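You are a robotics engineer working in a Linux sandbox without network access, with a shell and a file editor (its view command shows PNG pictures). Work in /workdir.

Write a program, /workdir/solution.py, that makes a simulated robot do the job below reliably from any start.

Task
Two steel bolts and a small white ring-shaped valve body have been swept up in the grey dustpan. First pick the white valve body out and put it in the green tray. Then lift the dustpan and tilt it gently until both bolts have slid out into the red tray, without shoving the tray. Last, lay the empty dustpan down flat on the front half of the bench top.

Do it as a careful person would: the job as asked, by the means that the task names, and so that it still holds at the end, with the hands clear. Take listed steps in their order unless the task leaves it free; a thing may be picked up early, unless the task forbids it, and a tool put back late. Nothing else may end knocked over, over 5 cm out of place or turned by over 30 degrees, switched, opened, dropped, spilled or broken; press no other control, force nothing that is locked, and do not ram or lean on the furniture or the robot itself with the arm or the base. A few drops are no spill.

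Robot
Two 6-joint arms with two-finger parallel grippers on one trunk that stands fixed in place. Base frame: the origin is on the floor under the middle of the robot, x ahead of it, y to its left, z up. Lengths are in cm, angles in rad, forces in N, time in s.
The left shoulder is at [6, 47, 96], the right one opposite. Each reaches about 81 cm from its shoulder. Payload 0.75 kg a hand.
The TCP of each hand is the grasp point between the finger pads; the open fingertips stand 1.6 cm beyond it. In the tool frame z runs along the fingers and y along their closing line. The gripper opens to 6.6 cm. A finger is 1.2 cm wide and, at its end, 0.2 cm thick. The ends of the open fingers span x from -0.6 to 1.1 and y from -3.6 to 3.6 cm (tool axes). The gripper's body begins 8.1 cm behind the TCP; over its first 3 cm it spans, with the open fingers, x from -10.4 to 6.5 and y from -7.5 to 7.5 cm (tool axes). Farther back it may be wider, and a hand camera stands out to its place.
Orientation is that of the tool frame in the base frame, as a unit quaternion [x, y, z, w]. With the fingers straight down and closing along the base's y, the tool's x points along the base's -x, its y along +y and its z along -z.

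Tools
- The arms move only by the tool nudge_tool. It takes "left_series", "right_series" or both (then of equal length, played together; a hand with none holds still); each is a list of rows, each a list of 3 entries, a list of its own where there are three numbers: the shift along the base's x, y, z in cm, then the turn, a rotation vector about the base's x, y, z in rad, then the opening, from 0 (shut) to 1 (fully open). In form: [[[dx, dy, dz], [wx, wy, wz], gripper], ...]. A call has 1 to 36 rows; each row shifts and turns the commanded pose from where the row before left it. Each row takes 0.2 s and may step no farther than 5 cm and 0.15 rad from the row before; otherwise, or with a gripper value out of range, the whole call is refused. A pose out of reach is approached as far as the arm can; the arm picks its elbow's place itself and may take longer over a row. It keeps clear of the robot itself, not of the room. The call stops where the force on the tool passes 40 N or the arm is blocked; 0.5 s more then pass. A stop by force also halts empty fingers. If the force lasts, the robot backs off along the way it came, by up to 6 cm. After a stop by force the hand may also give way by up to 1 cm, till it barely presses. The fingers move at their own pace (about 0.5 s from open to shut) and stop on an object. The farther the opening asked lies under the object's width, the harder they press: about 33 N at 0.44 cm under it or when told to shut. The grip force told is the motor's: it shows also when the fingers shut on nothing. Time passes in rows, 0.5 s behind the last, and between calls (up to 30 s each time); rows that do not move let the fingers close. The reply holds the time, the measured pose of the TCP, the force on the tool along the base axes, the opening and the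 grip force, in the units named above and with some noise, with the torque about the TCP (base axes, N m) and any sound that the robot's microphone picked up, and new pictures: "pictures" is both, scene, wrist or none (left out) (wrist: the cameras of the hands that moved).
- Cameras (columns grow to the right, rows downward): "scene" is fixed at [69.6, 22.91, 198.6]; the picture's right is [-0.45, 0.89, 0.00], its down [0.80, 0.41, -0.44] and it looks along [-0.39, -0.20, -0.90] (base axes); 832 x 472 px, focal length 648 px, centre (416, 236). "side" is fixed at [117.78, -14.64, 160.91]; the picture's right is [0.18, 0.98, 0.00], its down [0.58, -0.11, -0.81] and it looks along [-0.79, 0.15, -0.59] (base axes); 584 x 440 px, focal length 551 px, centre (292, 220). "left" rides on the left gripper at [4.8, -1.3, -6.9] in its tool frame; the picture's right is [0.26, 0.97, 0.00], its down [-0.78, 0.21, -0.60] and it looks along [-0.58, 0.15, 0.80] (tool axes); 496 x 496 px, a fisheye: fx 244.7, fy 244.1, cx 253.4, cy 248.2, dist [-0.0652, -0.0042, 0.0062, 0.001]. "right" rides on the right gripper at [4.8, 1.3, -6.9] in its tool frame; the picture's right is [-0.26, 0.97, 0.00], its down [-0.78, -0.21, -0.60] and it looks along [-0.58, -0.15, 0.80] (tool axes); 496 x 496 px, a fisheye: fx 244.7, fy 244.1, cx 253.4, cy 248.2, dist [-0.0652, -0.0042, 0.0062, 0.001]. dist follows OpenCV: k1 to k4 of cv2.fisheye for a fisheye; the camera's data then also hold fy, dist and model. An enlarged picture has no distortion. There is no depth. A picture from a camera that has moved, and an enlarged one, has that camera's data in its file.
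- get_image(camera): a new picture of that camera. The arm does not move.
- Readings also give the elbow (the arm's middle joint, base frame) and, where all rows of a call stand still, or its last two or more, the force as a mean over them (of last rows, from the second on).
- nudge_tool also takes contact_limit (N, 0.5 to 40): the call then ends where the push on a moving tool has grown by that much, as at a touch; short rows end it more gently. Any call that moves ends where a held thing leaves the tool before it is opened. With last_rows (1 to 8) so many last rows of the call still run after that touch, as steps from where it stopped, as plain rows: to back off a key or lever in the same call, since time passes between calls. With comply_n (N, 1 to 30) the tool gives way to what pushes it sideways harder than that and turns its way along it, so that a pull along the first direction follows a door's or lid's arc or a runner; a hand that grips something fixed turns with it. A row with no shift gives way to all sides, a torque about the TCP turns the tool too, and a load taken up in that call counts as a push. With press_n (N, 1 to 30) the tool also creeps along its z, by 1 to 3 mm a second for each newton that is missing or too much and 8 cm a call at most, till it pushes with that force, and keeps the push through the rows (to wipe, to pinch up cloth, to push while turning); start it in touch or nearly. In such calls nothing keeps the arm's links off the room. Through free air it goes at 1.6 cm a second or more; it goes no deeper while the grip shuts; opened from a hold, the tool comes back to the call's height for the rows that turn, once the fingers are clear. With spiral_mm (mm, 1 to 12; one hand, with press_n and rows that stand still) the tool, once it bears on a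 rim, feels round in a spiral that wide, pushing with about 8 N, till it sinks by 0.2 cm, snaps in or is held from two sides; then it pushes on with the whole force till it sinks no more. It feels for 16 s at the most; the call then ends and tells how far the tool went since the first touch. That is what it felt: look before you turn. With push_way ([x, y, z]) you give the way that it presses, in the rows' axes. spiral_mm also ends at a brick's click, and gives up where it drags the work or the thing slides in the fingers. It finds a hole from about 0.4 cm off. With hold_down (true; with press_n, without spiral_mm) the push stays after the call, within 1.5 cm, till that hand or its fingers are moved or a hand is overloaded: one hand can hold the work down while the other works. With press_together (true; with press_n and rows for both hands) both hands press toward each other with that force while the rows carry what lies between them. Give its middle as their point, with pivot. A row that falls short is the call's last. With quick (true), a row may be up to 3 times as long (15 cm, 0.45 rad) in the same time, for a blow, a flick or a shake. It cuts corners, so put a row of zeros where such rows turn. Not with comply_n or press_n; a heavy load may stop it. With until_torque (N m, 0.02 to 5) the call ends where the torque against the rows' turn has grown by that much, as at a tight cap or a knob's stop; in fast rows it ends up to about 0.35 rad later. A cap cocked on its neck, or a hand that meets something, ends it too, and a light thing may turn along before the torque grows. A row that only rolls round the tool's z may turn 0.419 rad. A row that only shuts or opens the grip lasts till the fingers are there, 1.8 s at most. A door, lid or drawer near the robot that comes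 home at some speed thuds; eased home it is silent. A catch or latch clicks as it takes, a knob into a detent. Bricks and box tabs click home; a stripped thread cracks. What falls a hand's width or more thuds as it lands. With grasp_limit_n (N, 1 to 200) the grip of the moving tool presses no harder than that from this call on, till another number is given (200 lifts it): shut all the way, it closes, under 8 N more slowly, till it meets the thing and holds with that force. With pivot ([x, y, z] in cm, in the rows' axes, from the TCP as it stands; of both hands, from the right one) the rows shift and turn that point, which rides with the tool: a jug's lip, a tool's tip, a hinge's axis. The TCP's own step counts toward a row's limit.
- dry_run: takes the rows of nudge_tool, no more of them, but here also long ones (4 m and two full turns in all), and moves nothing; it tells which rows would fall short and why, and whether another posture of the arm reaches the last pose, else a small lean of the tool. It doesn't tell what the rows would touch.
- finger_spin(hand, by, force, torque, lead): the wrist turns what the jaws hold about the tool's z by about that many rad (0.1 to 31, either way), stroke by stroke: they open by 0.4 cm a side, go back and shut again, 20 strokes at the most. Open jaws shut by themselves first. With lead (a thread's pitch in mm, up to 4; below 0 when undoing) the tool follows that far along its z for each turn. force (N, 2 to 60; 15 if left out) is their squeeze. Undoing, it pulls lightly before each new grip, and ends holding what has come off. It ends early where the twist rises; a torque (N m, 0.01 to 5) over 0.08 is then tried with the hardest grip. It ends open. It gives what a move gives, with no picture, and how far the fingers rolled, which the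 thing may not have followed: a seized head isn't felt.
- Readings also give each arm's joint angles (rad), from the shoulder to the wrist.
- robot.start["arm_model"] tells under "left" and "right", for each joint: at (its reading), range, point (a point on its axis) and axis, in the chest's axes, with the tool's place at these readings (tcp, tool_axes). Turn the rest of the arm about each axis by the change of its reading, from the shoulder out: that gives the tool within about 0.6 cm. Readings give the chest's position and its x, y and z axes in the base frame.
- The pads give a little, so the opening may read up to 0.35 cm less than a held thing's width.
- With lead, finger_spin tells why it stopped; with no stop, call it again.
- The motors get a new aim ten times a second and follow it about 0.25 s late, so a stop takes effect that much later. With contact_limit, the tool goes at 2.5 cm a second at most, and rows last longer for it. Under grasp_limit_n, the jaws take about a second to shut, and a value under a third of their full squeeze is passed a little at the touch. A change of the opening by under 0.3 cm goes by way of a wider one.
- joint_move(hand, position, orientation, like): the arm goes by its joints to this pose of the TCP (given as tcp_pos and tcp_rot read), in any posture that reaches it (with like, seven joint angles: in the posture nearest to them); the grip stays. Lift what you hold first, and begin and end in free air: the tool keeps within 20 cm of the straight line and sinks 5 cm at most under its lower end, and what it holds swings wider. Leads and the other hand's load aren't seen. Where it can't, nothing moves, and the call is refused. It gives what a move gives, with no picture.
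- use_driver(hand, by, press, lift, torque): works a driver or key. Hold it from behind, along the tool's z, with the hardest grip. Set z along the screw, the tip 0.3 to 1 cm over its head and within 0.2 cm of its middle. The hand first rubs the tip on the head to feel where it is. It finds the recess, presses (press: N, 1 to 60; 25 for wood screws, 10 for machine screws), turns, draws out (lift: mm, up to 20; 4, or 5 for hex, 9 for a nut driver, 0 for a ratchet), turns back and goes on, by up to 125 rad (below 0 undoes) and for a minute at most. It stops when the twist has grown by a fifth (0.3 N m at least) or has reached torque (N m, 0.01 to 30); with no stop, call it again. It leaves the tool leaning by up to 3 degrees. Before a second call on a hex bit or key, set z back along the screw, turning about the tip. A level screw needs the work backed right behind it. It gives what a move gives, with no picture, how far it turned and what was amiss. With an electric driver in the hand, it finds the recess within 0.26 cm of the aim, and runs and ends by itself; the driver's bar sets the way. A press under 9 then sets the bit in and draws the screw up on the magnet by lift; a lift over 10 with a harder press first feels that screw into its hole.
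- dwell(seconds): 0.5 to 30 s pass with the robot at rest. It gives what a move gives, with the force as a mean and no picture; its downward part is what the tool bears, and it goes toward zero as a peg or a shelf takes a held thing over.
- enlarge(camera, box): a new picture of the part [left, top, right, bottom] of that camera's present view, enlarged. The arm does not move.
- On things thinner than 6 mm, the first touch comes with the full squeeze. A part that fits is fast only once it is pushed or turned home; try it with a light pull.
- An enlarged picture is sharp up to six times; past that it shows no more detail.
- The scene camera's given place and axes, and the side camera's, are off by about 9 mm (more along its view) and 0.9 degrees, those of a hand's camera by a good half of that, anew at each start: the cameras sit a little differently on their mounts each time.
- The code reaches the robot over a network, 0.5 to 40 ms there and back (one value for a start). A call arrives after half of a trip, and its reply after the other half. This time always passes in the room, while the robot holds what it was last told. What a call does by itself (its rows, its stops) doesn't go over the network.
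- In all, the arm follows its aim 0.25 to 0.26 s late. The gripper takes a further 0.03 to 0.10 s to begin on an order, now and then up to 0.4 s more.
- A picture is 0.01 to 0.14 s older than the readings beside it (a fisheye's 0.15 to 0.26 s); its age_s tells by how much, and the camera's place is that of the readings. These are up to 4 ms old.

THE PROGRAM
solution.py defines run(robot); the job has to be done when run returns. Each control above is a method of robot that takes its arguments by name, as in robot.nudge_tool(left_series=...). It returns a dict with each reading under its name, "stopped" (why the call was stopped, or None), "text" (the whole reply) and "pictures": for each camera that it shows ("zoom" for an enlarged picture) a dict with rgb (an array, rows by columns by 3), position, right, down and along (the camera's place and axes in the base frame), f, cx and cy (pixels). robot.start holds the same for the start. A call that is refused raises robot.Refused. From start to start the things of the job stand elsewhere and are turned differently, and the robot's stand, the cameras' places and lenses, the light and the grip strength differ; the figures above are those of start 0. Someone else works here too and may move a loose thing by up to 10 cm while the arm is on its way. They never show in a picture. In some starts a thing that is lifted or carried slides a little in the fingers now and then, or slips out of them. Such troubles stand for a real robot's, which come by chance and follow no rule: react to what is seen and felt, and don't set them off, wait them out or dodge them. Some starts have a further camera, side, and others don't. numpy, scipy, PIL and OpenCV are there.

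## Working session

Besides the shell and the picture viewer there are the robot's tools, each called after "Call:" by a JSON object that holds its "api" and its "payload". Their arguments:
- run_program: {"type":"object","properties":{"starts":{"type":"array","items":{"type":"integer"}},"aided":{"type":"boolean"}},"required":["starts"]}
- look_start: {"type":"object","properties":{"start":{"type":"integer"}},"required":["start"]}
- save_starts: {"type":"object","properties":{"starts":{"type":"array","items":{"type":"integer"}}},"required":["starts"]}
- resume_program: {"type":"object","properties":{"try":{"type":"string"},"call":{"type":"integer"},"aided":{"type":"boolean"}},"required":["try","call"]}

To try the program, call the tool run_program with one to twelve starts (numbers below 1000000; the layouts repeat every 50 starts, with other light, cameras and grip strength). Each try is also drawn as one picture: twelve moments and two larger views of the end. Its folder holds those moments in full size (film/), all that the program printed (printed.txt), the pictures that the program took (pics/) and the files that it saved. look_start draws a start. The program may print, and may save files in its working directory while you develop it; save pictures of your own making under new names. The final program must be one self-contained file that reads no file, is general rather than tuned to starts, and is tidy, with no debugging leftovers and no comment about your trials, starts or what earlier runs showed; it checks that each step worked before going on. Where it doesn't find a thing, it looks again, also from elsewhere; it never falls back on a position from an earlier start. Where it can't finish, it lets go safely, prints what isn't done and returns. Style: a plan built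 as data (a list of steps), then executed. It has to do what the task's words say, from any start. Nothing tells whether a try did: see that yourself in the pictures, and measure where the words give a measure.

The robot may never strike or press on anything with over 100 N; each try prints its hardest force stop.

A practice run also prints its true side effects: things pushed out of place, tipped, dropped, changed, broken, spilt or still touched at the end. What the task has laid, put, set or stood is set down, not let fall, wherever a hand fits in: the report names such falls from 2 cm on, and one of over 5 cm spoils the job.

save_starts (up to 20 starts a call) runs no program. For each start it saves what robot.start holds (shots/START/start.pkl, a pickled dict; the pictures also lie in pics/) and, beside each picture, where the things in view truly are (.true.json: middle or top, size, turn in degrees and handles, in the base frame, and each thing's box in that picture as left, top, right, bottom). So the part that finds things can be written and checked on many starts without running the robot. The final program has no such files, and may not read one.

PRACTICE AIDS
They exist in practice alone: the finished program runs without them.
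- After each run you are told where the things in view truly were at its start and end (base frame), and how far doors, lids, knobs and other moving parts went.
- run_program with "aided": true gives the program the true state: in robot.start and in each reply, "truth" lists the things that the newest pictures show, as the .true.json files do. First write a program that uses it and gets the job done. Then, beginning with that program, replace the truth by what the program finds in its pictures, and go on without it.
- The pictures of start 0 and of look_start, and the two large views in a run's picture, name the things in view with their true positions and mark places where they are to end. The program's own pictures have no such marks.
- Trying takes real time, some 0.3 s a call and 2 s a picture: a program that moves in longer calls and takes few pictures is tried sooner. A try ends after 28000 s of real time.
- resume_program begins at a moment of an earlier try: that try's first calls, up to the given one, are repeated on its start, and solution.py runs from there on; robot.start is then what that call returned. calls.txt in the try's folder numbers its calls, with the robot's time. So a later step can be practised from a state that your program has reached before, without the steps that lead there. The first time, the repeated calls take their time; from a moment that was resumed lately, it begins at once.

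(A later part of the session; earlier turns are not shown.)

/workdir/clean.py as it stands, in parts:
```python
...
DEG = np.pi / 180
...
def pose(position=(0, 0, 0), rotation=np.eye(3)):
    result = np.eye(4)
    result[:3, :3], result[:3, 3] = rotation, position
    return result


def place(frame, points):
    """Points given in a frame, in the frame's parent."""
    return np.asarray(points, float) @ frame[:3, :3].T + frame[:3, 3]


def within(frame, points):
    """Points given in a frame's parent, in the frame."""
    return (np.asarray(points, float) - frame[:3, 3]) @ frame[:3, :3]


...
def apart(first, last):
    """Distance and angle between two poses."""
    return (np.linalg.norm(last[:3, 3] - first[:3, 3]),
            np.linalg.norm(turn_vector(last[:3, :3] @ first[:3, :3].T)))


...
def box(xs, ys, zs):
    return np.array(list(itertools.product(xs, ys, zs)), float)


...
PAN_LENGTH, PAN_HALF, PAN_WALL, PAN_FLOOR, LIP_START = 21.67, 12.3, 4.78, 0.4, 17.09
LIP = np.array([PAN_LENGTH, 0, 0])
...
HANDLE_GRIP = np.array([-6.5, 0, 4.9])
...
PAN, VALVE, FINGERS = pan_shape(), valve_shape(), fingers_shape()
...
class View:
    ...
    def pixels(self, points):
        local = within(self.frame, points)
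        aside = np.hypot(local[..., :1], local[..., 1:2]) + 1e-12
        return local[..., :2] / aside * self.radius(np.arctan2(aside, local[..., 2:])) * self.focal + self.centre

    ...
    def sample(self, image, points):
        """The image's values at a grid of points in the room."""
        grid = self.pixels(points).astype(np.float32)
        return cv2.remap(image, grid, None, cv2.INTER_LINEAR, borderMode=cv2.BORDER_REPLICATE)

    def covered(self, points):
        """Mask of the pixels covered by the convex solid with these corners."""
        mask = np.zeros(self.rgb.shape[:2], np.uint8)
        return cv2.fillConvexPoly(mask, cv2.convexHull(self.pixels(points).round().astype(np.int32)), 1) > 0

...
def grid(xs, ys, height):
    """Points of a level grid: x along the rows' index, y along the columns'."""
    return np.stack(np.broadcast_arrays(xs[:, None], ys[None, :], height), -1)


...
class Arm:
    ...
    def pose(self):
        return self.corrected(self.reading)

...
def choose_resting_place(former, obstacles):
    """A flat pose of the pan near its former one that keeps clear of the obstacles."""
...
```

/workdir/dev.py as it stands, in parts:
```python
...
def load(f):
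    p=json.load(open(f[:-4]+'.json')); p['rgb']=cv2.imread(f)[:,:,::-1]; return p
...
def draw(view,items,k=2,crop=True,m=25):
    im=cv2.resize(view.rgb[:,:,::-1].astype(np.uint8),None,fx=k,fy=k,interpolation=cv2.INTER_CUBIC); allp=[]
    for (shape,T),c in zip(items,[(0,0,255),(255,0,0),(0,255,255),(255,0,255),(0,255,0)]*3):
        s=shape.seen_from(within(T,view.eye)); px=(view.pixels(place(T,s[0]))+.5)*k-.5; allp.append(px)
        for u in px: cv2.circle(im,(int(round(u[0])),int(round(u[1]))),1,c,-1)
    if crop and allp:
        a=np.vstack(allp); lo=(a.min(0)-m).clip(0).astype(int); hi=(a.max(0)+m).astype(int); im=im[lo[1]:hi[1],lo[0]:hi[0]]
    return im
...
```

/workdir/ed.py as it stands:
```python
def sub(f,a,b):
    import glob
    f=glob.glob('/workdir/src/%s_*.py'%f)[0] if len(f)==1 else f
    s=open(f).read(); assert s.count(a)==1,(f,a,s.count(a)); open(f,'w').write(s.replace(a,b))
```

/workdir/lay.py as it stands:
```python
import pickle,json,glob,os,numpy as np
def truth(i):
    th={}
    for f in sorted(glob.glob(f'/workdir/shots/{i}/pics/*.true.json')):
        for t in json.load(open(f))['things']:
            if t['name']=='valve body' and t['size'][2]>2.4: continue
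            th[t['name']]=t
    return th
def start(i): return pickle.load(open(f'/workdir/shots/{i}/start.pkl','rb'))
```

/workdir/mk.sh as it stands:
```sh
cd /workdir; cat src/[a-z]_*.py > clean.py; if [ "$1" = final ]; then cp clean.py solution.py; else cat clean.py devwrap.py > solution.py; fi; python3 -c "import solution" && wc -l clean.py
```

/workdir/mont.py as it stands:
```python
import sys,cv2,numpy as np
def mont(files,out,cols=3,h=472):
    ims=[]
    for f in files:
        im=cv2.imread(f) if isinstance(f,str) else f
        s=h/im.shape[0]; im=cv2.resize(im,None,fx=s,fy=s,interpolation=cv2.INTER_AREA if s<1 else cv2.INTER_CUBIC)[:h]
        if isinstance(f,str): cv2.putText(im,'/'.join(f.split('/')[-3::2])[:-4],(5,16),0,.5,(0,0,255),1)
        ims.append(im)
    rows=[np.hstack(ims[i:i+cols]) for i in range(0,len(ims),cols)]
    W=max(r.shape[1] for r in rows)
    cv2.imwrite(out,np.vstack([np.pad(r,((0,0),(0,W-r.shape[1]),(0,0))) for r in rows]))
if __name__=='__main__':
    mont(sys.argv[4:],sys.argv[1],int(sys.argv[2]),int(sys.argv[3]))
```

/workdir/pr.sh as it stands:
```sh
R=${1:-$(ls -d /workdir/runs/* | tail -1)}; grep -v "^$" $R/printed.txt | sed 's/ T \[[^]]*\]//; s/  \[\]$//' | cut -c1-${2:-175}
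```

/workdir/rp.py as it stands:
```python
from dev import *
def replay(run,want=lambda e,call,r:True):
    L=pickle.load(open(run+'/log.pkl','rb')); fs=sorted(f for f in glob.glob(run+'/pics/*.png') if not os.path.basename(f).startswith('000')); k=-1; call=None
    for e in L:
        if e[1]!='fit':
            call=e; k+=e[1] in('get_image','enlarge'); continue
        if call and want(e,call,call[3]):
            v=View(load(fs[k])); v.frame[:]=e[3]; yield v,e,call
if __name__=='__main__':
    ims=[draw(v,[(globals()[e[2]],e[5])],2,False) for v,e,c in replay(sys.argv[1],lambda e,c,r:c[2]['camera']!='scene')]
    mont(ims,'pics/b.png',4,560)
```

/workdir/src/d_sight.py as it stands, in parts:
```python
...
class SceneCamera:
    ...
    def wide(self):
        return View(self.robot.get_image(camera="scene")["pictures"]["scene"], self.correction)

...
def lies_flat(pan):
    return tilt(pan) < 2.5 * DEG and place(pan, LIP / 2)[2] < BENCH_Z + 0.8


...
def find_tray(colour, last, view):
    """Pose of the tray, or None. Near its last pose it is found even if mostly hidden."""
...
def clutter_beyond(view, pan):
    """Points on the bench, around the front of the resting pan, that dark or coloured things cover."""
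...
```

```bash
cd /workdir && sh pr.sh runs/019_start354 200 | sed -n '/== lay_pan_down/,/Could not/p' | grep -v "things_in\|find_tray\|miss" | head -30; grep choose_rest runs/019_start500026/printed.txt; sh pr.sh runs/019_start113 400 | grep '#26 '; cat > t7.py <<'E'
from rp import *
ims=[]
for run in sys.argv[1:]:
    vs=list(replay(run,lambda e,c,r:e[2]=='PAN' and c[1]=='get_image' and c[2]['camera']=='scene'))
    for v,e,c in (vs[2],vs[-1]):
        pts=clutter_beyond(v,e[5]); im=draw(v,[(PAN,e[5])],2,False)
        for u in v.pixels(pts)*2: cv2.circle(im,(int(u[0]),int(u[1])),0,(0,255,255))
        m=(v.pixels(place(e[5],LIP))*2).astype(int); ims.append(im[max(0,m[1]-220):m[1]+220,m[0]-260:m[0]+200])
mont(ims,'pics/b.png',4,440)
E
python3 t7.py runs/019_start354 runs/019_start500026
```

```text
== lay_pan_down
     choose_resting_place [-0.  -0.5  0. ]
  #74 t158 nudge r [ 6.13  8.13 -0.65] -> [ 32.   -15.84 100.09] F [ -5. -13.   1.] w 2.19 
  #75 enlarge scene 
     fit PAN [ 38.16 -16.08  95.82][-6.3 -0.9 -0.3] d [-0.01 -0.06  0.01] [-0.5 -1.2 -0.1] share 0.94
  #76 t163 nudge r [ 6.54  8.22 -0.42] -> [38.48 -7.5  99.23] F [ -7. -14.  -0.] w 2.19 
  #77 t164 nudge r [-0.03 -0.37  1.64] -> [38.66 -7.5  99.36] F [  3.  11. -11.] w 2.19 
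  #78 enlarge scene 
     fit PAN [44.68 -7.09 95.17][-0.   0.6 -0.9] d [-0.14 -0.05  0.19] [-0.   0.5 -0.1] share 0.95
  #79 t169 nudge r [-0.02 -0.06 -7.28] -> [38.59 -7.65 94.21] F [1. 4. 4.] w 2.19 
  #80 t171 nudge r [ 0.13  0.32 -0.27] -> [38.72 -7.53 93.57] F [ -5. -12.   5.] w 2.16 
  #81 enlarge scene 
     fit PAN [44.85 -6.89 89.52][-0.  -0.6  0.8] d [0.04 0.12 0.06] [ 0.4 -0.3 -0.1] share 0.95
  #82 t174 nudge r [-0.17 -0.33 -1.87] -> [38.7  -7.59 92.39] F [-0. -0.  6.] w 2.16 
  #83 enlarge scene 
     fit PAN [44.94 -6.91 88.6 ][-0.1 -2.6  1.2] d [0.12 0.09 0.26] [ 0.8 -2.1  0.2] share 0.94
  #84 t177 nudge r [0. 0. 0.] -> [38.69 -7.68 92.29] F [0. 1. 6.] w 5.16 
== release_pan
  #85 t180 nudge r [-3.   -3.99  1.49] -> [ 35.76 -11.67  92.43] F [  6.  12. -10.] w 5.16 
  #86 t183 nudge r [-5.08 -4.    0.86] -> [ 30.66 -15.55  93.66] F [  5.  11. -11.] w 5.16 
  #87 t185 nudge r [0.05 0.28 4.99] -> [ 30.65 -15.58  98.49] F [ -1.  -0. -11.] w 5.16 
  #88 t187 nudge r [ 0.    0.   11.91] -> [ 30.68 -15.03 110.26] F [ -2.   0. -10.] w 5.16 
  #89 t190 joint r  -> [ 23.38 -60.22 116.09] F [ 2.  0. -9.] w 5.16 
== survey
  #90 get_image scene 
     fit PAN [44.43 -6.95 88.  ][-0.1  0.   0. ] d [ 6.43 -6.95  0.  ] [ 0.   0.  -0.1] share 0.86
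  #91 enlarge scene 
     fit PAN [44.96 -6.89 88.04][-0.2 -4.9 -0. ] d [0.53 0.05 0.04] [-0.  -4.9 -0.1] share 0.95
== check_pan_flat
Could not lay the dustpan flat on the bench: the dustpan does not lie flat
     choose_resting_place [0. 0. 0.]
     choose_resting_place [0. 0. 0.]
     choose_resting_place [0. 0. 0.]
  #26 t54 nudge l [-3.73  0.78 12.14] -> [ 44.27  35.35 106.02] F [ -2.   0. -10.] w 4.83  ('left hand out of reach, approached as far as the arm can', 'row 5 (row 5: joint 5 at its end (1 is at the shoulder); short by 0.5 cm and 0.0 rad)')
```

View /workdir/pics/b.png

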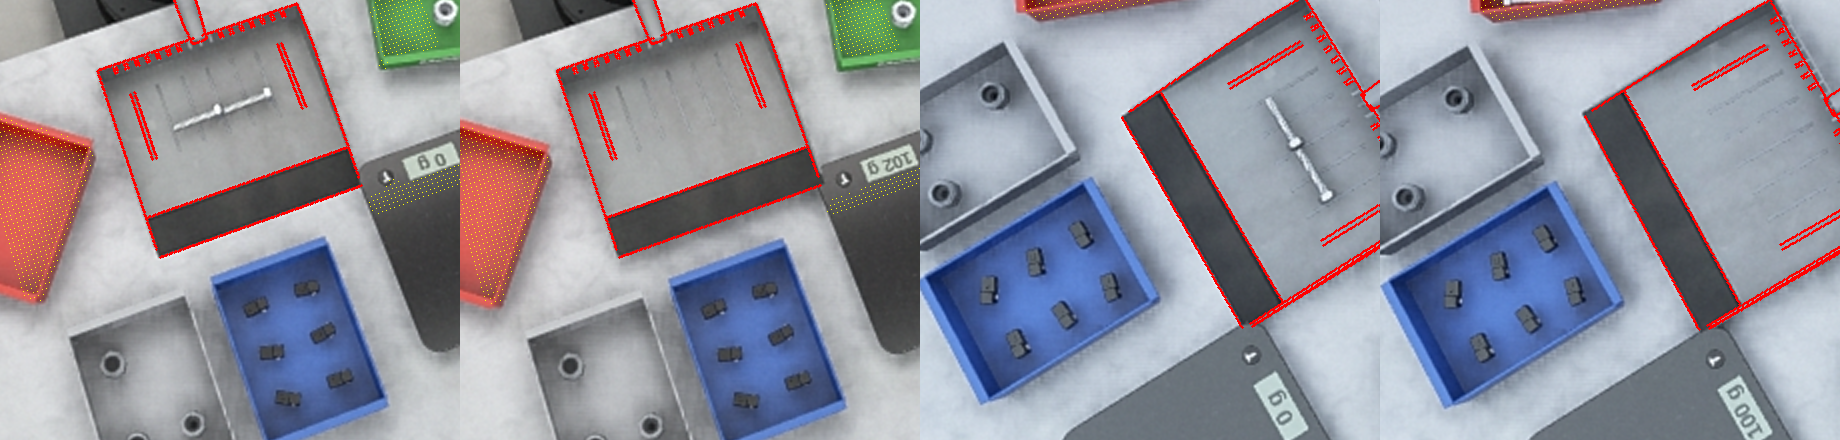

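```bash
cd /workdir && for r in runs/01[4569]_*; do echo -n "${r#runs/} "; grep -A2 "== pick_valve" $r/printed.txt | grep -o "d \[[^]]*\]" | head -1 | tr '\n' ' '; done; echo; cat > t8.py <<'E'
from dev import *
# slides: change of the pan's pose in the fingers between looks, and of the grip widths
for run in sys.argv[1:]:
    L=pickle.load(open(run+'/log.pkl','rb')); w={'left':[],'right':[]}; d=[]; held=False
    for e in L:
        if e[1]=='nudge_tool':
            for h in w:
                if h+'_series' in e[2]:
                    if e[2][h+'_series'][0][2]==0: w[h].append(e[3][h+'_grip_width'])
                    if h=='right': held=e[2][h+'_series'][0][2]==0
        if e[1]=='fit' and e[2]=='PAN' and held: d.append((np.linalg.norm(place(e[5],HANDLE_GRIP)-place(e[4],HANDLE_GRIP)),apart(e[4],e[5])[1]/DEG))
    if d: print(run[5:],np.max(d[1:],0),*['%.2f-%.2f'%(min(v),max(v)) for v in w.values()],end=' | ')
E
python3 t8.py runs/01[569]_*
```

```text
014_start1 014_start10 014_start11 014_start2 014_start21 014_start4 014_start7 014_start8 015_start18 d [-2.5   8.04  0.  ] 015_start19 d [-2.5   8.05  0.  ] 015_start2 d [-2.65  8.    0.  ] 015_start21 d [-2.57  8.06  0.  ] 015_start22 d [-2.59  8.04  0.  ] 015_start37 d [-2.58  7.95  0.  ] 016_start12 d [-2.46  8.04  0.  ] 016_start13 d [-2.64  7.98  0.  ] 016_start14 d [-2.44  8.03  0.  ] 016_start16 d [-2.51  8.03  0.  ] 016_start18 d [-2.49  8.04  0.  ] 016_start20 d [-2.46  8.04  0.  ] 016_start24 d [-2.49  8.09  0.  ] 016_start3 d [-2.62  7.99  0.  ] 016_start5 d [-2.71  8.01  0.  ] 016_start9 d [-2.51  8.02  0.  ] 019_start1003 d [-2.53  8.    0.  ] 019_start113 d [-2.5   8.03  0.  ] 019_start2017 d [-2.61  7.97  0.  ] 019_start230 d [-2.59  7.98  0.  ] 019_start31022 d [-2.45  8.03  0.  ] 019_start354 d [-2.5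  8.   0. ] 019_start500026 d [-2.5   8.06  0.  ] 019_start777 d [-2.5   8.04  0.  ] 
015_start18 [0.44 0.6 ] 2.46-2.46 2.16-2.20 | 015_start19 [2.07 4.84] 2.46-2.46 2.18-2.28 | 015_start2 [1.08 2.02] 2.57-2.57 2.18-2.19 | 015_start21 [0.35 1.62] 2.45-2.45 2.18-2.18 | 015_start22 [0.88 2.39] 2.47-2.47 2.18-2.20 | 015_start37 [1.17 2.74] 2.48-2.48 2.20-2.27 | 016_start12 [0.4  2.18] 2.46-2.46 2.17-2.18 | 016_start14 [1.15 1.79] 2.54-2.54 2.16-2.21 | 016_start16 [0.97 4.94] 2.52-2.52 2.18-2.26 | 016_start18 [0.53 2.55] 2.46-2.46 2.16-2.18 | 016_start20 [0.26 1.61] 2.45-2.45 2.17-2.20 | 016_start24 [0.54 1.8 ] 2.46-2.46 2.18-2.20 | 016_start3 [0.49 1.02] 2.45-2.45 2.16-2.23 | 016_start5 [2.29 3.78] 2.45-2.45 2.17-2.25 | 016_start9 [0.52 1.32] 2.54-2.54 2.18-2.18 | 019_start1003 [0.32 0.86] 2.61-2.61 2.16-2.18 | 019_start113 [0.54 3.37] 2.60-2.62 2.16-2.25 | 019_start2017 [0.72 2.2 ] 2.56-2.60 2.16-2.16 | 019_start230 [1.26 1.89] 2.62-2.63 2.22-2.27 | 019_start31022 [0.95 2.32] 2.51-2.60 2.17-2.20 | 019_start354 [0.99 2.27] 2.61-2.61 2.16-2.22 | 019_start500026 [0.73 3.8 ] 2.49-2.58 2.15-2.23 | 019_start777 [0.31 1.39] 2.57-2.58 2.20-2.24 | 
```

```bash
cd /workdir && cat > e1.py <<'E'
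from ed import sub
sub('d','''def clutter_beyond(view, pan):
    """Points on the bench, around the front of the resting pan, that dark or coloured things cover."""
    spots = place(pan, grid(np.arange(0, PAN_LENGTH + 4, 0.5), np.arange(-27, 27, 0.5), 1.0))
    darkest = view.sample(view.rgb.min(2), spots)
    outside = view.sample(np.uint8(view.covered(place(pan, PAN.samples[:, 0]))), spots) == 0
    return spots[ndimage.binary_opening(outside & (darkest < 0.5 * np.percentile(darkest, 80)))]
''','''def clutter_around(view, home, pan):
    """Points on the bench, around the pan's home, that dark or coloured things other than the pan cover."""
    spots = place(home, grid(np.arange(-2, PAN_LENGTH + 5, 0.5), np.arange(-27, 27, 0.5), 1.0))
    darkest = view.sample(view.rgb.min(2), spots)
    outside = view.sample(np.uint8(view.covered(place(pan, PAN.samples[:, 0]))), spots) == 0
    return spots[ndimage.binary_opening(outside & (darkest < 0.65 * np.percentile(darkest, 80)), iterations=2)]
''')
sub('f','''def choose_resting_place(former, obstacles):
    """A flat pose of the pan near its former one that keeps clear of the obstacles."""
    local = within(former, obstacles)[:, :2]
''','''def choose_resting_place(home, obstacles):
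    """A flat pose of the pan a little short of its home, and as far aside as the obstacles ask."""
    local = within(home, obstacles)[:, :2]
''')
sub('f','''0.5 * abs(shift[0]) + 0.1''','''0.1''')
sub('f','''return former @ pose(min(box((-1, -0.5, 0), ''','''return home @ pose(min(box([-1], ''')
sub('g','clutter_beyond(wide, self.pan)','clutter_around(wide, self.pan_home, self.pan)')
sub('g','''        if lies_flat(self.pan):
            self.pan_home = self.pan
''','''        if not lies_flat(self.pan):  # its lip rests on something, so it needs more room
            self.pan_home = self.pan_home @ pose(-X)
''')
sub('g','''        rest = choose_resting''','''        self.trays["green"] = first_found(find_tray("green", self.trays["green"], self.camera.wide()), self.trays["green"])
        rest = choose_resting''') if 0 else None
sub('g','"red", 6)','"red", 4.8)')
E
python3 e1.py; sed -i 's/clutter_beyond(v,e\[5\])/clutter_around(v,e[5],e[5])/; s/(vs\[2\],vs\[-1\])/vs[2:3]/; s/,4,440/,6,330/' t7.py; python3 t7.py runs/019_* runs/016_start{18,14,16,9}; sh mk.sh
```

```text
1083 clean.py
```

Call:
{"api": "run_program", "payload": {"starts": [25,28,29,31,32,33,34,35,36,38]}}

```text
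start 25: the program ran to its end; ended at 202 s after 96 calls; force stops 0; side effects: none; picture: runs/020_start25/film.png
truly, at the start (base frame, cm): valve body middle [52.7, 2.0, 89.5], turned -90.0 degrees; passed tray middle [52.1, 23.4, 90.0], turned -112.0 degrees; dustpan middle [48.9, -6.0, 91.2], turned 0.0 degrees; scrap tray middle [55.1, -37.8, 90.2], turned 25.0 degrees; bolt middle [52.7, -3.0, 89.2], turned -90.0 degrees; bolt middle [52.7, -9.0, 89.2], turned -90.0 degrees; bench top top [60.0, 10.0, 88.0], turned -90.0 degrees
truly, at the end (base frame, cm): valve body middle [51.7, 23.7, 89.4], turned -26.0 degrees; passed tray middle [52.1, 23.4, 90.0], turned -112.0 degrees; dustpan middle [47.9, -7.9, 91.2], turned 0.0 degrees; scrap tray middle [55.1, -37.8, 90.2], turned 25.0 degrees; bolt middle [57.2, -41.5, 89.1], turned -97.0 degrees; bolt middle [51.4, -42.8, 89.0], turned -72.0 degrees; bench top top [60.0, 10.0, 88.0], turned -90.0 degrees
truly, parts that move: kitchen scale tare button slides from 0 (shut) to 2 (open) mm: -0 at the start, -0 to -0 on the way, -0 at the end; seal test button slides from 0 (shut) to 4 (open) mm: -0 at the start, -0 to -0 on the way, -0 at the end; sealing pad slides from 0 (shut) to 4 (open) mm: -0 at the start, -0 to -0 on the way, -0 at the end; pressure plate slides from 0 (shut) to 52 (open) mm: 0 at the start, 0 to 0 on the way, 0 at the end; sealing screw turns from 0 (shut) to 1980 (open) degrees: 0 at the start, 0 to 0 on the way, 0 at the end; right press button slides from 0 (shut) to 4 (open) mm: -0 at the start, -0 to -0 on the way, -0 at the end

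start 28: the program ran to its end; ended at 207 s after 101 calls; force stops 0; side effects: none; picture: runs/020_start28/film.png
truly, at the start (base frame, cm): valve body middle [47.7, 2.0, 89.5], turned -90.0 degrees; passed tray middle [44.2, 20.6, 90.0], turned 80.0 degrees; dustpan middle [43.9, -6.0, 91.2], turned 0.0 degrees; scrap tray middle [51.5, -31.6, 90.2], turned -134.0 degrees; bolt middle [47.7, -3.0, 89.2], turned -90.0 degrees; bolt middle [47.7, -9.0, 89.2], turned -90.0 degrees; bench top top [55.0, 10.0, 88.0], turned -90.0 degrees
truly, at the end (base frame, cm): valve body middle [44.0, 20.9, 89.4], turned -20.0 degrees; passed tray middle [44.2, 20.6, 90.0], turned 81.0 degrees; dustpan middle [43.1, -7.1, 91.2], turned 0.0 degrees; scrap tray middle [51.6, -31.8, 90.2], turned -134.0 degrees; bolt middle [50.7, -30.8, 89.2], turned -145.0 degrees; bolt middle [54.1, -38.7, 89.0], turned -130.0 degrees; bench top top [55.0, 10.0, 88.0], turned -90.0 degrees
truly, parts that move: kitchen scale tare button slides from 0 (shut) to 2 (open) mm: -0 at the start, -0 to -0 on the way, -0 at the end; seal test button slides from 0 (shut) to 4 (open) mm: -0 at the start, -0 to -0 on the way, -0 at the end; sealing pad slides from 0 (shut) to 4 (open) mm: -0 at the start, -0 to -0 on the way, -0 at the end; pressure plate slides from 0 (shut) to 52 (open) mm: 0 at the start, 0 to 0 on the way, 0 at the end; sealing screw turns from 0 (shut) to 1980 (open) degrees: 0 at the start, 0 to 0 on the way, 0 at the end

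start 29: the program ran to its end; ended at 189 s after 89 calls; force stops 0; side effects: none; picture: runs/020_start29/film.png
truly, at the start (base frame, cm): valve body middle [47.7, 2.0, 89.5], turned -90.0 degrees; passed tray middle [45.3, 28.5, 90.0], turned -78.0 degrees; dustpan middle [43.9, -6.0, 91.2], turned 0.0 degrees; scrap tray middle [44.2, -38.5, 90.2], turned -69.0 degrees; bolt middle [47.7, -3.0, 89.2], turned -90.0 degrees; bolt middle [47.7, -9.0, 89.2], turned -90.0 degrees; bench top top [55.0, 10.0, 88.0], turned -90.0 degrees
truly, at the end (base frame, cm): valve body middle [45.4, 28.3, 89.4], turned -179.0 degrees; passed tray middle [45.3, 28.5, 90.0], turned -78.0 degrees; dustpan middle [43.1, -8.4, 91.2], turned 0.0 degrees; scrap tray middle [44.4, -39.0, 90.2], turned -67.0 degrees; bolt middle [43.6, -42.9, 88.8], turned -120.0 degrees; bolt middle [41.0, -42.5, 91.1], turned 57.0 degrees; bench top top [55.0, 10.0, 88.0], turned -90.0 degrees
truly, parts that move: kitchen scale tare button slides from 0 (shut) to 2 (open) mm: -0 at the start, -0 to -0 on the way, -0 at the end; seal test button slides from 0 (shut) to 4 (open) mm: -0 at the start, -0 to -0 on the way, -0 at the end; sealing pad slides from 0 (shut) to 4 (open) mm: -0 at the start, -0 to -0 on the way, -0 at the end; pressure plate slides from 0 (shut) to 52 (open) mm: 0 at the start, 0 to 0 on the way, 0 at the end; right press button slides from 0 (shut) to 4 (open) mm: -0 at the start, -0 to -0 on the way, -0 at the end; sealing screw turns from 0 (shut) to 1980 (open) degrees: 0 at the start, 0 to 0 on the way, 0 at the end

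start 31: the program ran to its end; ended at 193 s after 91 calls; force stops 0; side effects: none; picture: runs/020_start31/film.png
truly, at the start (base frame, cm): valve body middle [47.7, 7.0, 89.5], turned -90.0 degrees; passed tray middle [47.3, 30.4, 90.0], turned 84.0 degrees; dustpan middle [43.9, -1.0, 91.2], turned 0.0 degrees; scrap tray middle [51.8, -33.2, 90.2], turned 170.0 degrees; bolt middle [47.7, 2.0, 89.2], turned -90.0 degrees; bolt middle [47.7, -4.0, 89.2], turned -90.0 degrees; bench top top [55.0, 15.0, 88.0], turned -90.0 degrees
truly, at the end (base frame, cm): valve body middle [47.2, 30.3, 89.4], turned -29.0 degrees; passed tray middle [47.3, 30.4, 90.0], turned 84.0 degrees; dustpan middle [43.0, -2.9, 91.2], turned 0.0 degrees; scrap tray middle [51.8, -33.9, 90.2], turned 170.0 degrees; bolt middle [51.0, -37.3, 89.1], turned 112.0 degrees; bolt middle [47.8, -38.6, 89.2], turned -141.0 degrees; bench top top [55.0, 15.0, 88.0], turned -90.0 degrees
truly, parts that move: kitchen scale tare button slides from 0 (shut) to 2 (open) mm: -0 at the start, -0 to -0 on the way, -0 at the end; seal test button slides from 0 (shut) to 4 (open) mm: -0 at the start, -0 to -0 on the way, -0 at the end; sealing pad slides from 0 (shut) to 4 (open) mm: -0 at the start, -0 to -0 on the way, -0 at the end; pressure plate slides from 0 (shut) to 52 (open) mm: 0 at the start, 0 to 0 on the way, 0 at the end; sealing screw turns from 0 (shut) to 1980 (open) degrees: 0 at the start, 0 to 0 on the way, 0 at the end

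start 32: the program ran to its end; ended at 235 s after 110 calls; force stops 2, the hardest at 40 N; side effects: scrap tray was pushed out of place; picture: runs/020_start32/film.png
truly, at the start (base frame, cm): valve body middle [47.7, 7.0, 89.5], turned -90.0 degrees; passed tray middle [40.0, 35.9, 90.0], turned -165.0 degrees; dustpan middle [43.9, -1.0, 91.2], turned 0.0 degrees; scrap tray middle [50.5, -33.8, 90.2], turned -156.0 degrees; bolt middle [47.7, 2.0, 89.2], turned -90.0 degrees; bolt middle [47.7, -4.0, 89.2], turned -90.0 degrees; bench top top [55.0, 15.0, 88.0], turned -90.0 degrees
truly, at the end (base frame, cm): valve body middle [40.2, 36.1, 89.4], turned -78.0 degrees; passed tray middle [40.0, 35.9, 90.0], turned -165.0 degrees; dustpan middle [38.1, 0.4, 91.2], turned 65.0 degrees; scrap tray middle [54.4, -37.7, 90.2], turned -142.0 degrees; bolt middle [48.2, 18.7, 88.5], turned -58.0 degrees; bolt middle [53.2, 15.8, 88.6], turned -26.0 degrees; bench top top [55.0, 15.0, 88.0], turned -90.0 degrees
truly, parts that move: kitchen scale tare button slides from 0 (shut) to 2 (open) mm: -0 at the start, -0 to -0 on the way, -0 at the end; seal test button slides from 0 (shut) to 4 (open) mm: -0 at the start, -0 to -0 on the way, -0 at the end

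start 33: the program ran to its end; ended at 180 s after 82 calls; force stops 0; side effects: none; picture: runs/020_start33/film.png
truly, at the start (base frame, cm): valve body middle [42.7, 12.0, 89.5], turned -90.0 degrees; passed tray middle [38.8, 44.5, 90.0], turned 174.0 degrees; dustpan middle [38.9, 4.0, 91.2], turned 0.0 degrees; scrap tray middle [42.6, -30.1, 90.2], turned -26.0 degrees; bolt middle [42.7, 7.0, 89.2], turned -90.0 degrees; bolt middle [42.7, 1.0, 89.2], turned -90.0 degrees; bench top top [50.0, 20.0, 88.0], turned -90.0 degrees; kitchen scale tare button middle [56.4, 18.5, 89.9], slid to -0.0 (shut 0.0, open 0.2)
truly, at the end (base frame, cm): valve body middle [38.9, 44.4, 89.4], turned -99.0 degrees; passed tray middle [38.8, 44.5, 90.0], turned 174.0 degrees; dustpan middle [38.1, 2.1, 91.2], turned 0.0 degrees; scrap tray middle [42.6, -30.4, 90.2], turned -26.0 degrees; bolt middle [40.5, -31.2, 89.0], turned -137.0 degrees; bolt middle [46.6, -33.7, 88.9], turned 58.0 degrees; bench top top [50.0, 20.0, 88.0], turned -90.0 degrees
truly, parts that move: kitchen scale tare button slides from 0 (shut) to 2 (open) mm: -0 at the start, -0 to -0 on the way, -0 at the end; seal test button slides from 0 (shut) to 4 (open) mm: -0 at the start, -0 to -0 on the way, -0 at the end

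start 34: the program ran to its end; ended at 193 s after 88 calls; force stops 0; side effects: none; picture: runs/020_start34/film.png
truly, at the start (base frame, cm): valve body middle [52.7, 2.0, 89.5], turned -90.0 degrees; passed tray middle [45.9, 24.4, 90.0], turned -66.0 degrees; dustpan middle [48.9, -6.0, 91.2], turned 0.0 degrees; scrap tray middle [57.6, -40.2, 90.2], turned -92.0 degrees; bolt middle [52.7, -3.0, 89.2], turned -90.0 degrees; bolt middle [52.7, -9.0, 89.2], turned -90.0 degrees; bench top top [60.0, 10.0, 88.0], turned -90.0 degrees
truly, at the end (base frame, cm): valve body middle [46.0, 24.3, 89.4], turned -169.0 degrees; passed tray middle [45.9, 24.4, 90.0], turned -66.0 degrees; dustpan middle [48.1, -8.1, 91.2], turned 0.0 degrees; scrap tray middle [57.6, -40.3, 90.2], turned -92.0 degrees; bolt middle [57.9, -41.1, 89.1], turned -170.0 degrees; bolt middle [53.7, -45.3, 91.1], turned -143.0 degrees; bench top top [60.0, 10.0, 88.0], turned -90.0 degrees
truly, parts that move: kitchen scale tare button slides from 0 (shut) to 2 (open) mm: -0 at the start, -0 to -0 on the way, -0 at the end; seal test button slides from 0 (shut) to 4 (open) mm: -0 at the start, -0 to -0 on the way, -0 at the end; sealing pad slides from 0 (shut) to 4 (open) mm: -0 at the start, -0 to -0 on the way, -0 at the end; pressure plate slides from 0 (shut) to 52 (open) mm: 0 at the start, 0 to 0 on the way, 0 at the end

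start 35: the program ran to its end; ended at 207 s after 102 calls; force stops 0; side effects: none; picture: runs/020_start35/film.png
truly, at the start (base frame, cm): valve body middle [42.7, 2.0, 89.5], turned -90.0 degrees; passed tray middle [39.1, 27.7, 90.0], turned 79.0 degrees; dustpan middle [38.9, -6.0, 91.2], turned 0.0 degrees; scrap tray middle [43.8, -39.2, 90.2], turned 80.0 degrees; bolt middle [42.7, -3.0, 89.2], turned -90.0 degrees; bolt middle [42.7, -9.0, 89.2], turned -90.0 degrees; bench top top [50.0, 10.0, 88.0], turned -90.0 degrees
truly, at the end (base frame, cm): valve body middle [38.7, 27.9, 89.4], turned -16.0 degrees; passed tray middle [39.1, 27.7, 90.0], turned 79.0 degrees; dustpan middle [38.0, -8.0, 91.2], turned 0.0 degrees; scrap tray middle [43.8, -39.5, 90.2], turned 80.0 degrees; bolt middle [44.1, -44.5, 89.2], turned 178.0 degrees; bolt middle [38.3, -42.8, 89.1], turned 160.0 degrees; bench top top [50.0, 10.0, 88.0], turned -90.0 degrees
truly, parts that move: kitchen scale tare button slides from 0 (shut) to 2 (open) mm: -0 at the start, -0 to -0 on the way, -0 at the end; seal test button slides from 0 (shut) to 4 (open) mm: -0 at the start, -0 to -0 on the way, -0 at the end

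start 36: the program ran to its end; ended at 199 s after 95 calls; force stops 0; side effects: none; picture: runs/020_start36/film.png
truly, at the start (base frame, cm): valve body middle [52.7, 7.0, 89.5], turned -90.0 degrees; passed tray middle [48.8, 35.0, 90.0], turned -103.0 degrees; dustpan middle [48.9, -1.0, 91.2], turned 0.0 degrees; scrap tray middle [52.5, -38.5, 90.2], turned 19.0 degrees; bolt middle [52.7, 2.0, 89.2], turned -90.0 degrees; bolt middle [52.7, -4.0, 89.2], turned -90.0 degrees; bench top top [60.0, 15.0, 88.0], turned -90.0 degrees
truly, at the end (base frame, cm): valve body middle [48.5, 35.1, 89.4], turned -12.0 degrees; passed tray middle [48.8, 35.0, 90.0], turned -103.0 degrees; dustpan middle [47.8, -3.5, 91.2], turned 0.0 degrees; scrap tray middle [52.5, -38.5, 90.2], turned 19.0 degrees; bolt middle [57.5, -43.1, 91.1], turned 24.0 degrees; bolt middle [49.8, -44.3, 88.9], turned -105.0 degrees; bench top top [60.0, 15.0, 88.0], turned -90.0 degrees
truly, parts that move: kitchen scale tare button slides from 0 (shut) to 2 (open) mm: -0 at the start, -0 to -0 on the way, -0 at the end; seal test button slides from 0 (shut) to 4 (open) mm: -0 at the start, -0 to -0 on the way, -0 at the end; sealing screw turns from 0 (shut) to 1980 (open) degrees: 0 at the start, 0 to 0 on the way, 0 at the end

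start 38: the program ran to its end; ended at 182 s after 85 calls; force stops 0; side effects: none; picture: runs/020_start38/film.png
truly, at the start (base frame, cm): valve body middle [47.7, 7.0, 89.5], turned -90.0 degrees; passed tray middle [47.5, 40.0, 90.0], turned -49.0 degrees; dustpan middle [43.9, -1.0, 91.2], turned 0.0 degrees; scrap tray middle [45.0, -36.8, 90.2], turned -41.0 degrees; bolt middle [47.7, 2.0, 89.2], turned -90.0 degrees; bolt middle [47.7, -4.0, 89.2], turned -90.0 degrees; bench top top [55.0, 15.0, 88.0], turned -90.0 degrees
truly, at the end (base frame, cm): valve body middle [47.6, 39.9, 89.4], turned -149.0 degrees; passed tray middle [47.5, 40.0, 90.0], turned -49.0 degrees; dustpan middle [43.1, -3.1, 91.2], turned 0.0 degrees; scrap tray middle [45.0, -36.8, 90.2], turned -41.0 degrees; bolt middle [44.2, -36.8, 88.9], turned 101.0 degrees; bolt middle [46.7, -40.2, 88.8], turned -176.0 degrees; bench top top [55.0, 15.0, 88.0], turned -90.0 degrees
truly, parts that move: kitchen scale tare button slides from 0 (shut) to 2 (open) mm: -0 at the start, -0 to -0 on the way, -0 at the end; seal test button slides from 0 (shut) to 4 (open) mm: -0 at the start, -0 to -0 on the way, -0 at the end; right press button slides from 0 (shut) to 4 (open) mm: -0 at the start, -0 to -0 on the way, -0 at the end; pressure plate slides from 0 (shut) to 52 (open) mm: 0 at the start, 0 to 0 on the way, 0 at the end; sealing screw turns from 0 (shut) to 1980 (open) degrees: 0 at the start, 0 to 0 on the way, 0 at the end
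```

```bash
cd /workdir && python3 sm.py runs/020_*; python3 t8.py runs/020_*; grep -h choose_rest runs/020_*/printed.txt | tr -d '\n' | sed 's/ *choose_resting_place//g'
```

```text
020_start25 Lpan 0.87 valve 0.92 green 0.87 Rpan 0.62 zoom 0.87 missz -0.8/1.3 F25 tray [6.6, 6.6, 6.8] skew ['12'] ['cpu 61']
020_start28 Lpan 0.86 valve 0.92 green 0.88 Rpan 0.71 zoom 0.91 missz -0.8/1.3 F26 tray [6.8, 6.8, 6.3] skew ['12'] ['cpu 61']
020_start29 Lpan 0.83 valve 0.90 green 0.90 Rpan 0.62 zoom 0.85 missz -0.8/2.0 F28 tray [7.6, 7.5, 6.2] skew ['18'] ['cpu 52']
       #28 t58 nudge l [-3.47  1.31 12.07] -> [ 43.25  28.91 109.85] F [ -5.   2. -15.] w 4.81  ('left hand out of reach, approached as far as the arm can', 'row 9 (row 9: joi
020_start31 Lpan 0.84 valve 0.89 green 0.90 Rpan 0.64 zoom 0.88 missz -0.5/1.4 F21 tray [6.5, 6.6, 7.8] skew ['12'] ['cpu 54']
020_start32 Lpan 0.81 valve 0.89 green 0.86 Rpan 0.46 zoom 0.00 missz -2.1/1.8 F30 tray [7.3] skew ['12', '30', '30'] ['cpu 68']
       #56 t118 nudge r [ 0.85  1.47 -3.31] -> [29.67  0.93 99.25] F [1. 5. 2.] w 2.18  ('right hand out of reach, approached as far as the arm can', 'row 2 (row 2: joint 2 at
     Could not pour both bolts into the red tray: the right hand does not get to its place
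       #57 t120 nudge r [ 1.58 -0.96  3.11] -> [29.91  0.35 99.43] F [-2. -5. -2.] w 2.18  ('right hand out of reach, approached as far as the arm can', 'row 5 (row 5: joint 2
       #58 t121 nudge r [ 1.36 -0.25  0.65] -> [29.88  0.27 99.14] F [ 0. -0.  1.] w 2.18  ('right hand out of reach, approached as far as the arm can', 'row 2 (row 2: joint 2
       #59 t122 nudge r [ 1.39 -0.18  0.96] -> [29.9   0.07 97.96] F [0. 1. 0.] w 2.18  ('right hand out of reach, approached as far as the arm can', 'row 2 (row 2: joint 2 at
     Could not let go: the right hand does not get to its place
     Could not pour both bolts into the red tray: the right arm stopped in row 5 (right hand): the force on the tool passed its limit at 40 N (the readings are from after the 
     Could not pour both bolts into the red tray: the dustpan does not show clearly
     Could not pour both bolts into the red tray: the right arm stopped in row 5 (right hand): the force on the tool passed its limit at 40 N (the readings are from after the 
     Not done: pour both bolts into the red tray; lay the dustpan flat on the bench; confirm that the parts lie in their trays
020_start33 Lpan 0.89 valve 0.93 green 0.94 Rpan 0.71 zoom 0.86 missz -1.0/1.4 F30 tray [6.4, 6.5, 7.4] skew ['12'] ['cpu 52']
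020_start34 Lpan 0.77 valve 0.89 green 0.81 Rpan 0.70 zoom 0.86 missz -1.0/1.3 F29 tray [6.8, 6.7, 4.3, 4.7, 6.0] skew ['12'] ['cpu 54']
       #26 t55 nudge l [-5.38  2.04 11.93] -> [ 42.32  25.86 109.48] F [11. -4.  0.] w 4.83  ('left hand out of reach, approached as far as the arm can', 'row 8 (row 8: joint 
020_start35 Lpan 0.84 valve 0.96 green 0.89 Rpan 0.68 zoom 0.86 missz -0.9/1.8 F26 tray [6.3, 6.3, 6.6] skew ['12'] ['cpu 60']
020_start36 Lpan 0.84 valve 0.91 green 0.75 Rpan 0.64 zoom 0.86 missz -0.8/1.6 F32 tray [6.4, 6.4, 4.7, 5.0] skew ['12'] ['cpu 54']
020_start38 Lpan 0.77 valve 0.83 green 0.90 Rpan 0.70 zoom 0.84 missz -0.7/1.3 F32 tray [7.0, 7.1, 8.4] skew ['12'] ['cpu 51']
020_start25 [1.24 3.  ] 2.45-2.47 2.18-2.25 | 020_start28 [1.42 3.55] 2.62-2.62 2.17-2.28 | 020_start29 [0.43 3.11] 2.61-2.61 2.18-2.20 | 020_start31 [0.63 3.03] 2.57-2.57 2.16-2.16 | 020_start32 [ 0.95 50.11] 2.48-2.54 2.15-2.24 | 020_start33 [0.27 0.85] 2.62-2.62 2.17-2.20 | 020_start34 [0.39 1.27] 2.65-2.65 2.18-2.21 | 020_start35 [1.65 2.99] 2.46-2.60 2.21-2.23 | 020_start36 [0.75 1.92] 2.48-2.48 2.16-2.21 | 020_start38 [1.12 2.14] 2.58-2.58 2.17-2.24 |  [-1. -2.  0.] [-1. -1.  0.] [-1.   -2.25  0.  ] [-1. -2.  0.] [-1.   -2.25  0.  ] [-1. -2.  0.] [-1.   -2.25  0.  ] [-1. -2.  0.] [-1.  -2.5  0. ] [-1. -2.  0.]
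```

```bash
cd /workdir && sh pr.sh runs/020_start32 170 | sed -n '/== lift_pan/,/#61 /p' | grep -v "things_in\|find_tray\|miss"; python3 - <<'E'
from rp import *
ims=[draw(v,[(PAN,e[5])],1,c[1]=='enlarge') for v,e,c in replay('runs/020_start32',lambda e,c,r:e[2]=='PAN' and 33<c[0]<60)]
mont(ims,'pics/b.png',5,400)
E
```

```text
== lift_pan
  #29 get_image scene 
     fit PAN [38.56  1.53 88.  ][-0.1  0.   0. ] d [0.56 1.53 0.  ] [ 0.   0.  -0.1] share 0.90
  #30 enlarge scene 
     fit PAN [38.56  1.42 88.02][-0.1  0.   0.1] d [-0.   -0.12  0.02] [0.1 0.  0.1] share 0.93
     choose_handle_grip 12
  #31 t65 joint r  -> [ 24.18  -6.35 110.75] F [ 0. -1.  5.] w 6.6 
  #32 enlarge scene 
     fit PAN [38.56  1.42 88.02][-0.1  0.   0. ] d [ 0.   -0.    0.02] [0. 0. 0.] share 0.94
  #33 t69 nudge r [ -0.19   0.16 -16.55] -> [23.99 -6.01 94.21] F [2. 3. 5.] w 6.6 
  #34 get_image right 
     fit PAN [38.37  1.15 88.32][ 1.8 -0.7 -0. ] d [-0.19 -0.27  0.32] [-0.  -0.7  1.9] share 0.75
  #35 t72 nudge r [0. 0. 0.] -> [23.91 -6.01 94.17] F [-0.  4.  4.] w 5.21 
  #36 t74 nudge r [ 5.05  3.31 -0.43] -> [28.75 -3.21 93.45] F [ -4. -14.   5.] w 5.21 
  #37 enlarge scene 
     fit PAN [38.57  1.42 88.  ][-0.1 -0.   0. ] d [ 0.01  0.   -0.  ] [ 0. -0. -0.] share 0.95
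  #38 get_image right 
     fit PAN [38.54  1.38 87.98][ 0.1 -0.1 -0.1] d [-0.02 -0.04 -0.02] [-0.1 -0.1  0.2] share 0.73
  #39 t79 nudge r [ 3.2   4.19 -0.16] -> [31.97  1.2  93.2 ] F [ -4. -13.   6.] w 5.21 
  #40 enlarge scene 
     fit PAN [38.57  1.42 87.98][-0.1 -0.   0. ] d [ 0.01  0.   -0.02] [ 0. -0.  0.] share 0.90
  #41 get_image right 
     fit PAN [38.54  2.06 88.29][-2.6  0.8 -0.5] d [-0.02  0.64  0.29] [-0.4  0.8 -2.5] share 0.74
  #42 t82 nudge r [0.02 0.75 0.48] -> [32.21  1.89 93.55] F [ -1. -16.   5.] w 5.21 
  #43 t84 nudge r [0. 0. 0.] -> [32.2   1.78 93.25] F [-1. -4.  2.] w 2.15 
  #44 t85 nudge r [-1.52 -0.14  1.27] -> [30.69  1.88 93.06] F [ 3. 14. -9.] w 2.15 
  #45 t89 nudge r [-0.22  0.01  6.47] -> [30.4   1.88 98.59] F [  1.   7. -13.] w 2.21 
  #46 t90 nudge r [ 0.05 -0.19  0.48] -> [30.37  1.98 99.16] F [  2.  15. -11.] w 2.21 
  #47 enlarge scene 
     fit PAN [37.12  1.73 94.17][-5.5  0.1  9.1] d [ 0.15  0.06 -0.07] [ 9.1  2.6 -5.5] share 0.88
  #48 t94 nudge r [-0.27 -0.22 -0.2 ] -> [30.08  1.78 99.19] F [  0.  19. -12.] w 2.24 
  #49 enlarge scene 
     fit PAN [37.1   2.2  94.47][12.7  0.3 -4.5] d [ 0.05  0.72 -0.07] [-5.3  2.9 12.7] share 0.80
  #50 t99 nudge r [-0.19  0.76 -1.85] -> [30.09  2.16 99.11] F [  1. -18.   1.] w 2.18 
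  #51 t100 nudge r [-0.24  0.08 -0.44] -> [29.88  2.26 98.7 ] F [  0. -18.   2.] w 2.18 
  #52 enlarge scene 
     fit PAN [37.06  1.89 94.42][-4.1 -3.4 -0.3] d [-0.04  0.51  0.04] [ 0.1 -0.  -3.8] share 0.07
     fit PAN [35.75  5.87 93.92][49.5 -0.2 -6.7] d [-1.36  4.49 -0.46] [-7.3  0.2 49.6] share 0.84
  #53 t110 nudge r [0.14 0.41 0.13] -> [29.82  2.86 98.66] F [ -2. -30.   0.] w 2.18 
  #54 enlarge scene 
     fit PAN [36.    4.75 94.18][27.4 -2.1 -3.2] d [-0.78  0.8   0.16] [0.7 0.5 2.3] share 0.91
  #55 t117 nudge r [ 0.73 -0.6   2.52] -> [29.73  1.03 99.75] F [ -1. -13.  -1.] w 2.18 
  #56 t118 nudge r [ 0.85  1.47 -3.31] -> [29.67  0.93 99.25] F [1. 5. 2.] w 2.18  ('right hand out of reach, approached as far as the arm can', 'row 2 (row 2: joint 2 at
Could not pour both bolts into the red tray: the right hand does not get to its place
== lay_pan_down
     choose_resting_place [-1.   -2.25  0.  ]
  #57 t120 nudge r [ 1.58 -0.96  3.11] -> [29.91  0.35 99.43] F [-2. -5. -2.] w 2.18  ('right hand out of reach, approached as far as the arm can', 'row 5 (row 5: joint 2
  #58 t121 nudge r [ 1.36 -0.25  0.65] -> [29.88  0.27 99.14] F [ 0. -0.  1.] w 2.18  ('right hand out of reach, approached as far as the arm can', 'row 2 (row 2: joint 2
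  #59 t122 nudge r [ 1.39 -0.18  0.96] -> [29.9   0.07 97.96] F [0. 1. 0.] w 2.18  ('right hand out of reach, approached as far as the arm can', 'row 2 (row 2: joint 2 at
Could not let go: the right hand does not get to its place
== put_things_back
  #60 t123 nudge r [0.   0.   0.89] -> [29.9   0.07 98.01] F [ -1. -13.  -3.] w 2.18 
  #61 t125 nudge r [-0.   -0.02  0.63] -> [29.91  0.07 98.06] F [ 1. 10. -5.] w 2.18 
== lift_pan
  #73 get_image scene 
     fit PAN [35.3  -1.15 88.  ][65.  0.  0.] d [-2.7  -1.15  0.  ] [ 0.  0. 65.] share 0.83
  #74 enlarge scene 
     fit PAN [35.29 -1.23 87.87][65.  -0.  -0.3] d [-0.02 -0.08 -0.13] [-0.1 -0.3 -0. ] share 0.91
     choose_handle_grip 30
  #75 t159 nudge r [0. 0. 0.] -> [ 23.33 -60.16 116.36] F [ 3. -0. -5.] w 6.57 
  #76 t161 joint r  -> [ 35.95 -17.8  110.85] F [ 3. -2.  5.] w 6.57 
  #77 enlarge scene 
     fit PAN [35.28 -1.23 87.91][65.  -0.  -0.2] d [-0.    0.   -0.09] [-0.1 -0.2  0. ] share 0.91
  #78 t165 nudge r [ -0.     0.09 -16.63] -> [ 35.99 -17.63  94.85] F [-3. -4. 17.] w 6.57 
  #79 get_image right 
     fit PAN [34.68 -3.11 86.77][66.8  1.3 -1. ] d [-0.61 -1.88 -1.23] [-1.6 -0.4  1.8] share 0.72
  #80 t168 nudge r [0. 0. 0.] -> [ 36.   -17.64  94.86] F [-2. -4. 16.] w 5.15 
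  #81 t169 nudge r [-1.57  4.6  -2.08] -> [ 36.24 -17.38  94.93] F [-3.  2.  1.] w 5.15 stopped in row 5 (right hand): the force on the tool passed its limit at 40 N (the
Could not pour both bolts into the red tray: the right arm stopped in row 5 (right hand): the force on the tool passed its limit at 40 N (the readings are from after the 
== lay_pan_down
== put_things_back
== release_valve
== release_pan
  #82 t172 nudge r [ 2.36 -4.41  0.2 ] -> [ 38.27 -21.76  95.35] F [-12.   1.   6.] w 5.15 
  #83 t175 nudge r [ 1.84 -6.25  0.58] -> [ 40.21 -27.98  96.01] F [-13.   3.   4.] w 5.15 
  #84 t177 nudge r [-0.05  0.   15.09] -> [ 40.84 -28.02 109.87] F [-0.  0. -9.] w 5.15 
  #85 t180 joint r  -> [ 23.4  -60.1  116.17] F [ 2. -0. -9.] w 5.15 
== lift_pan
  #86 get_image scene 
     fit PAN [28.27 11.47 88.  ][-22.   0.   0.] d [-9.73 11.47  0.  ] [  0.   0. -22.] share 0.30
  #87 enlarge scene 
     fit PAN [28.33 11.38 88.  ][-22.   0.   0.] d [-9.67 11.38  0.  ] [  0.   0. -22.] share 0.22
  #88 t187 nudge r [0. 0. 0.] -> [ 23.32 -60.17 116.35] F [ 1. -0. -6.] w 6.57 
  #89 t189 joint r  -> [ 31.66  -9.49 110.46] F [-12. -19. -11.] w 6.57 
  #90 get_image right 
     fit PAN [61.95 69.09 91.97][17.4  5.2 -1. ] d [23.95 69.09  3.97] [-1.8  5.  17.4] share 0.46
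  #91 t194 joint r  -> [ 23.54 -60.21 116.61] F [10. -6.  9.] w 6.57 
  #92 enlarge scene 
     fit PAN [61.95 69.09 91.97][17.4  5.2 -1. ] d [0. 0. 0.] [0. 0. 0.] share 0.00
Could not pour both bolts into the red tray: the dustpan does not show clearly
== lay_pan_down
== put_things_back
== release_valve
== release_pan
  #93 t196 nudge r [0. 0. 0.] -> [ 23.42 -60.26 116.53] F [ 9. -7.  9.] w 5.15 
== lift_pan
  #94 get_image scene 
     fit PAN [28.3  11.47 88.  ][-22.5   0.    0. ] d [-9.7  11.47  0.  ] [  0.    0.  -22.5] share 0.30
  #95 enlarge scene 
     fit PAN [27.81 11.77 88.  ][-26.9   0.    0. ] d [-10.19  11.77   0.  ] [  0.    0.  -26.9] share 0.20
  #96 t203 nudge r [0. 0. 0.] -> [ 23.33 -60.21 116.52] F [ 6. -3.  2.] w 6.57 
  #97 t206 joint r  -> [ 31.67  -9.46 110.41] F [-13. -19. -11.] w 6.57 
  #98 get_image right 
     fit PAN [36.89 -3.22 87.58][65.2  0.1 -2.8] d [-1.11 -3.22 -0.42] [-2.6 -1.5 65.2] share 0.79
  #99 t211 joint r  -> [ 23.55 -60.23 116.6 ] F [ 9. -6.  8.] w 6.57 
  #100 enlarge scene 
     fit PAN [35.28 -1.23 87.89][65.  -0.1 -0.2] d [-1.61  1.99  0.31] [ 1.2  2.3 -0.3] share 0.92
     choose_handle_grip 30
  #101 t216 joint r  -> [ 35.89 -17.87 110.86] F [ 3. -2.  5.] w 6.57 
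  #102 enlarge scene 
     fit PAN [35.28 -1.23 87.91][65.  -0.  -0.2] d [-0.    0.   -0.09] [-0.1 -0.2  0. ] share 0.91
  #103 t220 nudge r [  0.06   0.16 -16.64] -> [ 36.07 -17.74  94.85] F [-4. -5. 18.] w 6.57 
  #104 get_image right 
     fit PAN [34.73 -3.04 86.75][65.6  1.2 -1.4] d [-0.55 -1.8  -1.25] [-1.7 -0.8  0.7] share 0.70
  #105 t223 nudge r [0. 0. 0.] -> [ 36.05 -17.76  94.88] F [-6. -6. 17.] w 5.15 
  #106 t224 nudge r [-1.91  4.81 -2.08] -> [ 36.34 -17.24  95.  ] F [ 1.  3. -1.] w 5.15 stopped in row 5 (right hand): the force on the tool passed its limit at 40 N (th
Could not pour both bolts into the red tray: the right arm stopped in row 5 (right hand): the force on the tool passed its limit at 40 N (the readings are from after the 
== lay_pan_down
== put_things_back
== release_valve
== release_pan
  #107 t227 nudge r [ 2.36 -4.41  0.2 ] -> [ 38.59 -21.64  95.48] F [-12.   1.   4.] w 5.15 
  #108 t230 nudge r [ 1.62 -6.23  0.52] -> [ 40.08 -27.84  95.96] F [-12.   2.   5.] w 5.15 
  #109 t232 nudge r [-0.04  0.   15.15] -> [ 40.67 -27.86 109.9 ] F [ 2.  2. -8.] w 5.15 
  #110 t235 joint r  -> [ 23.41 -60.16 116.16] F [ 3. -1. -8.] w 5.15 
Not done: pour both bolts into the red tray; lay the dustpan flat on the bench; confirm that the parts lie in their trays
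cpu 68
```

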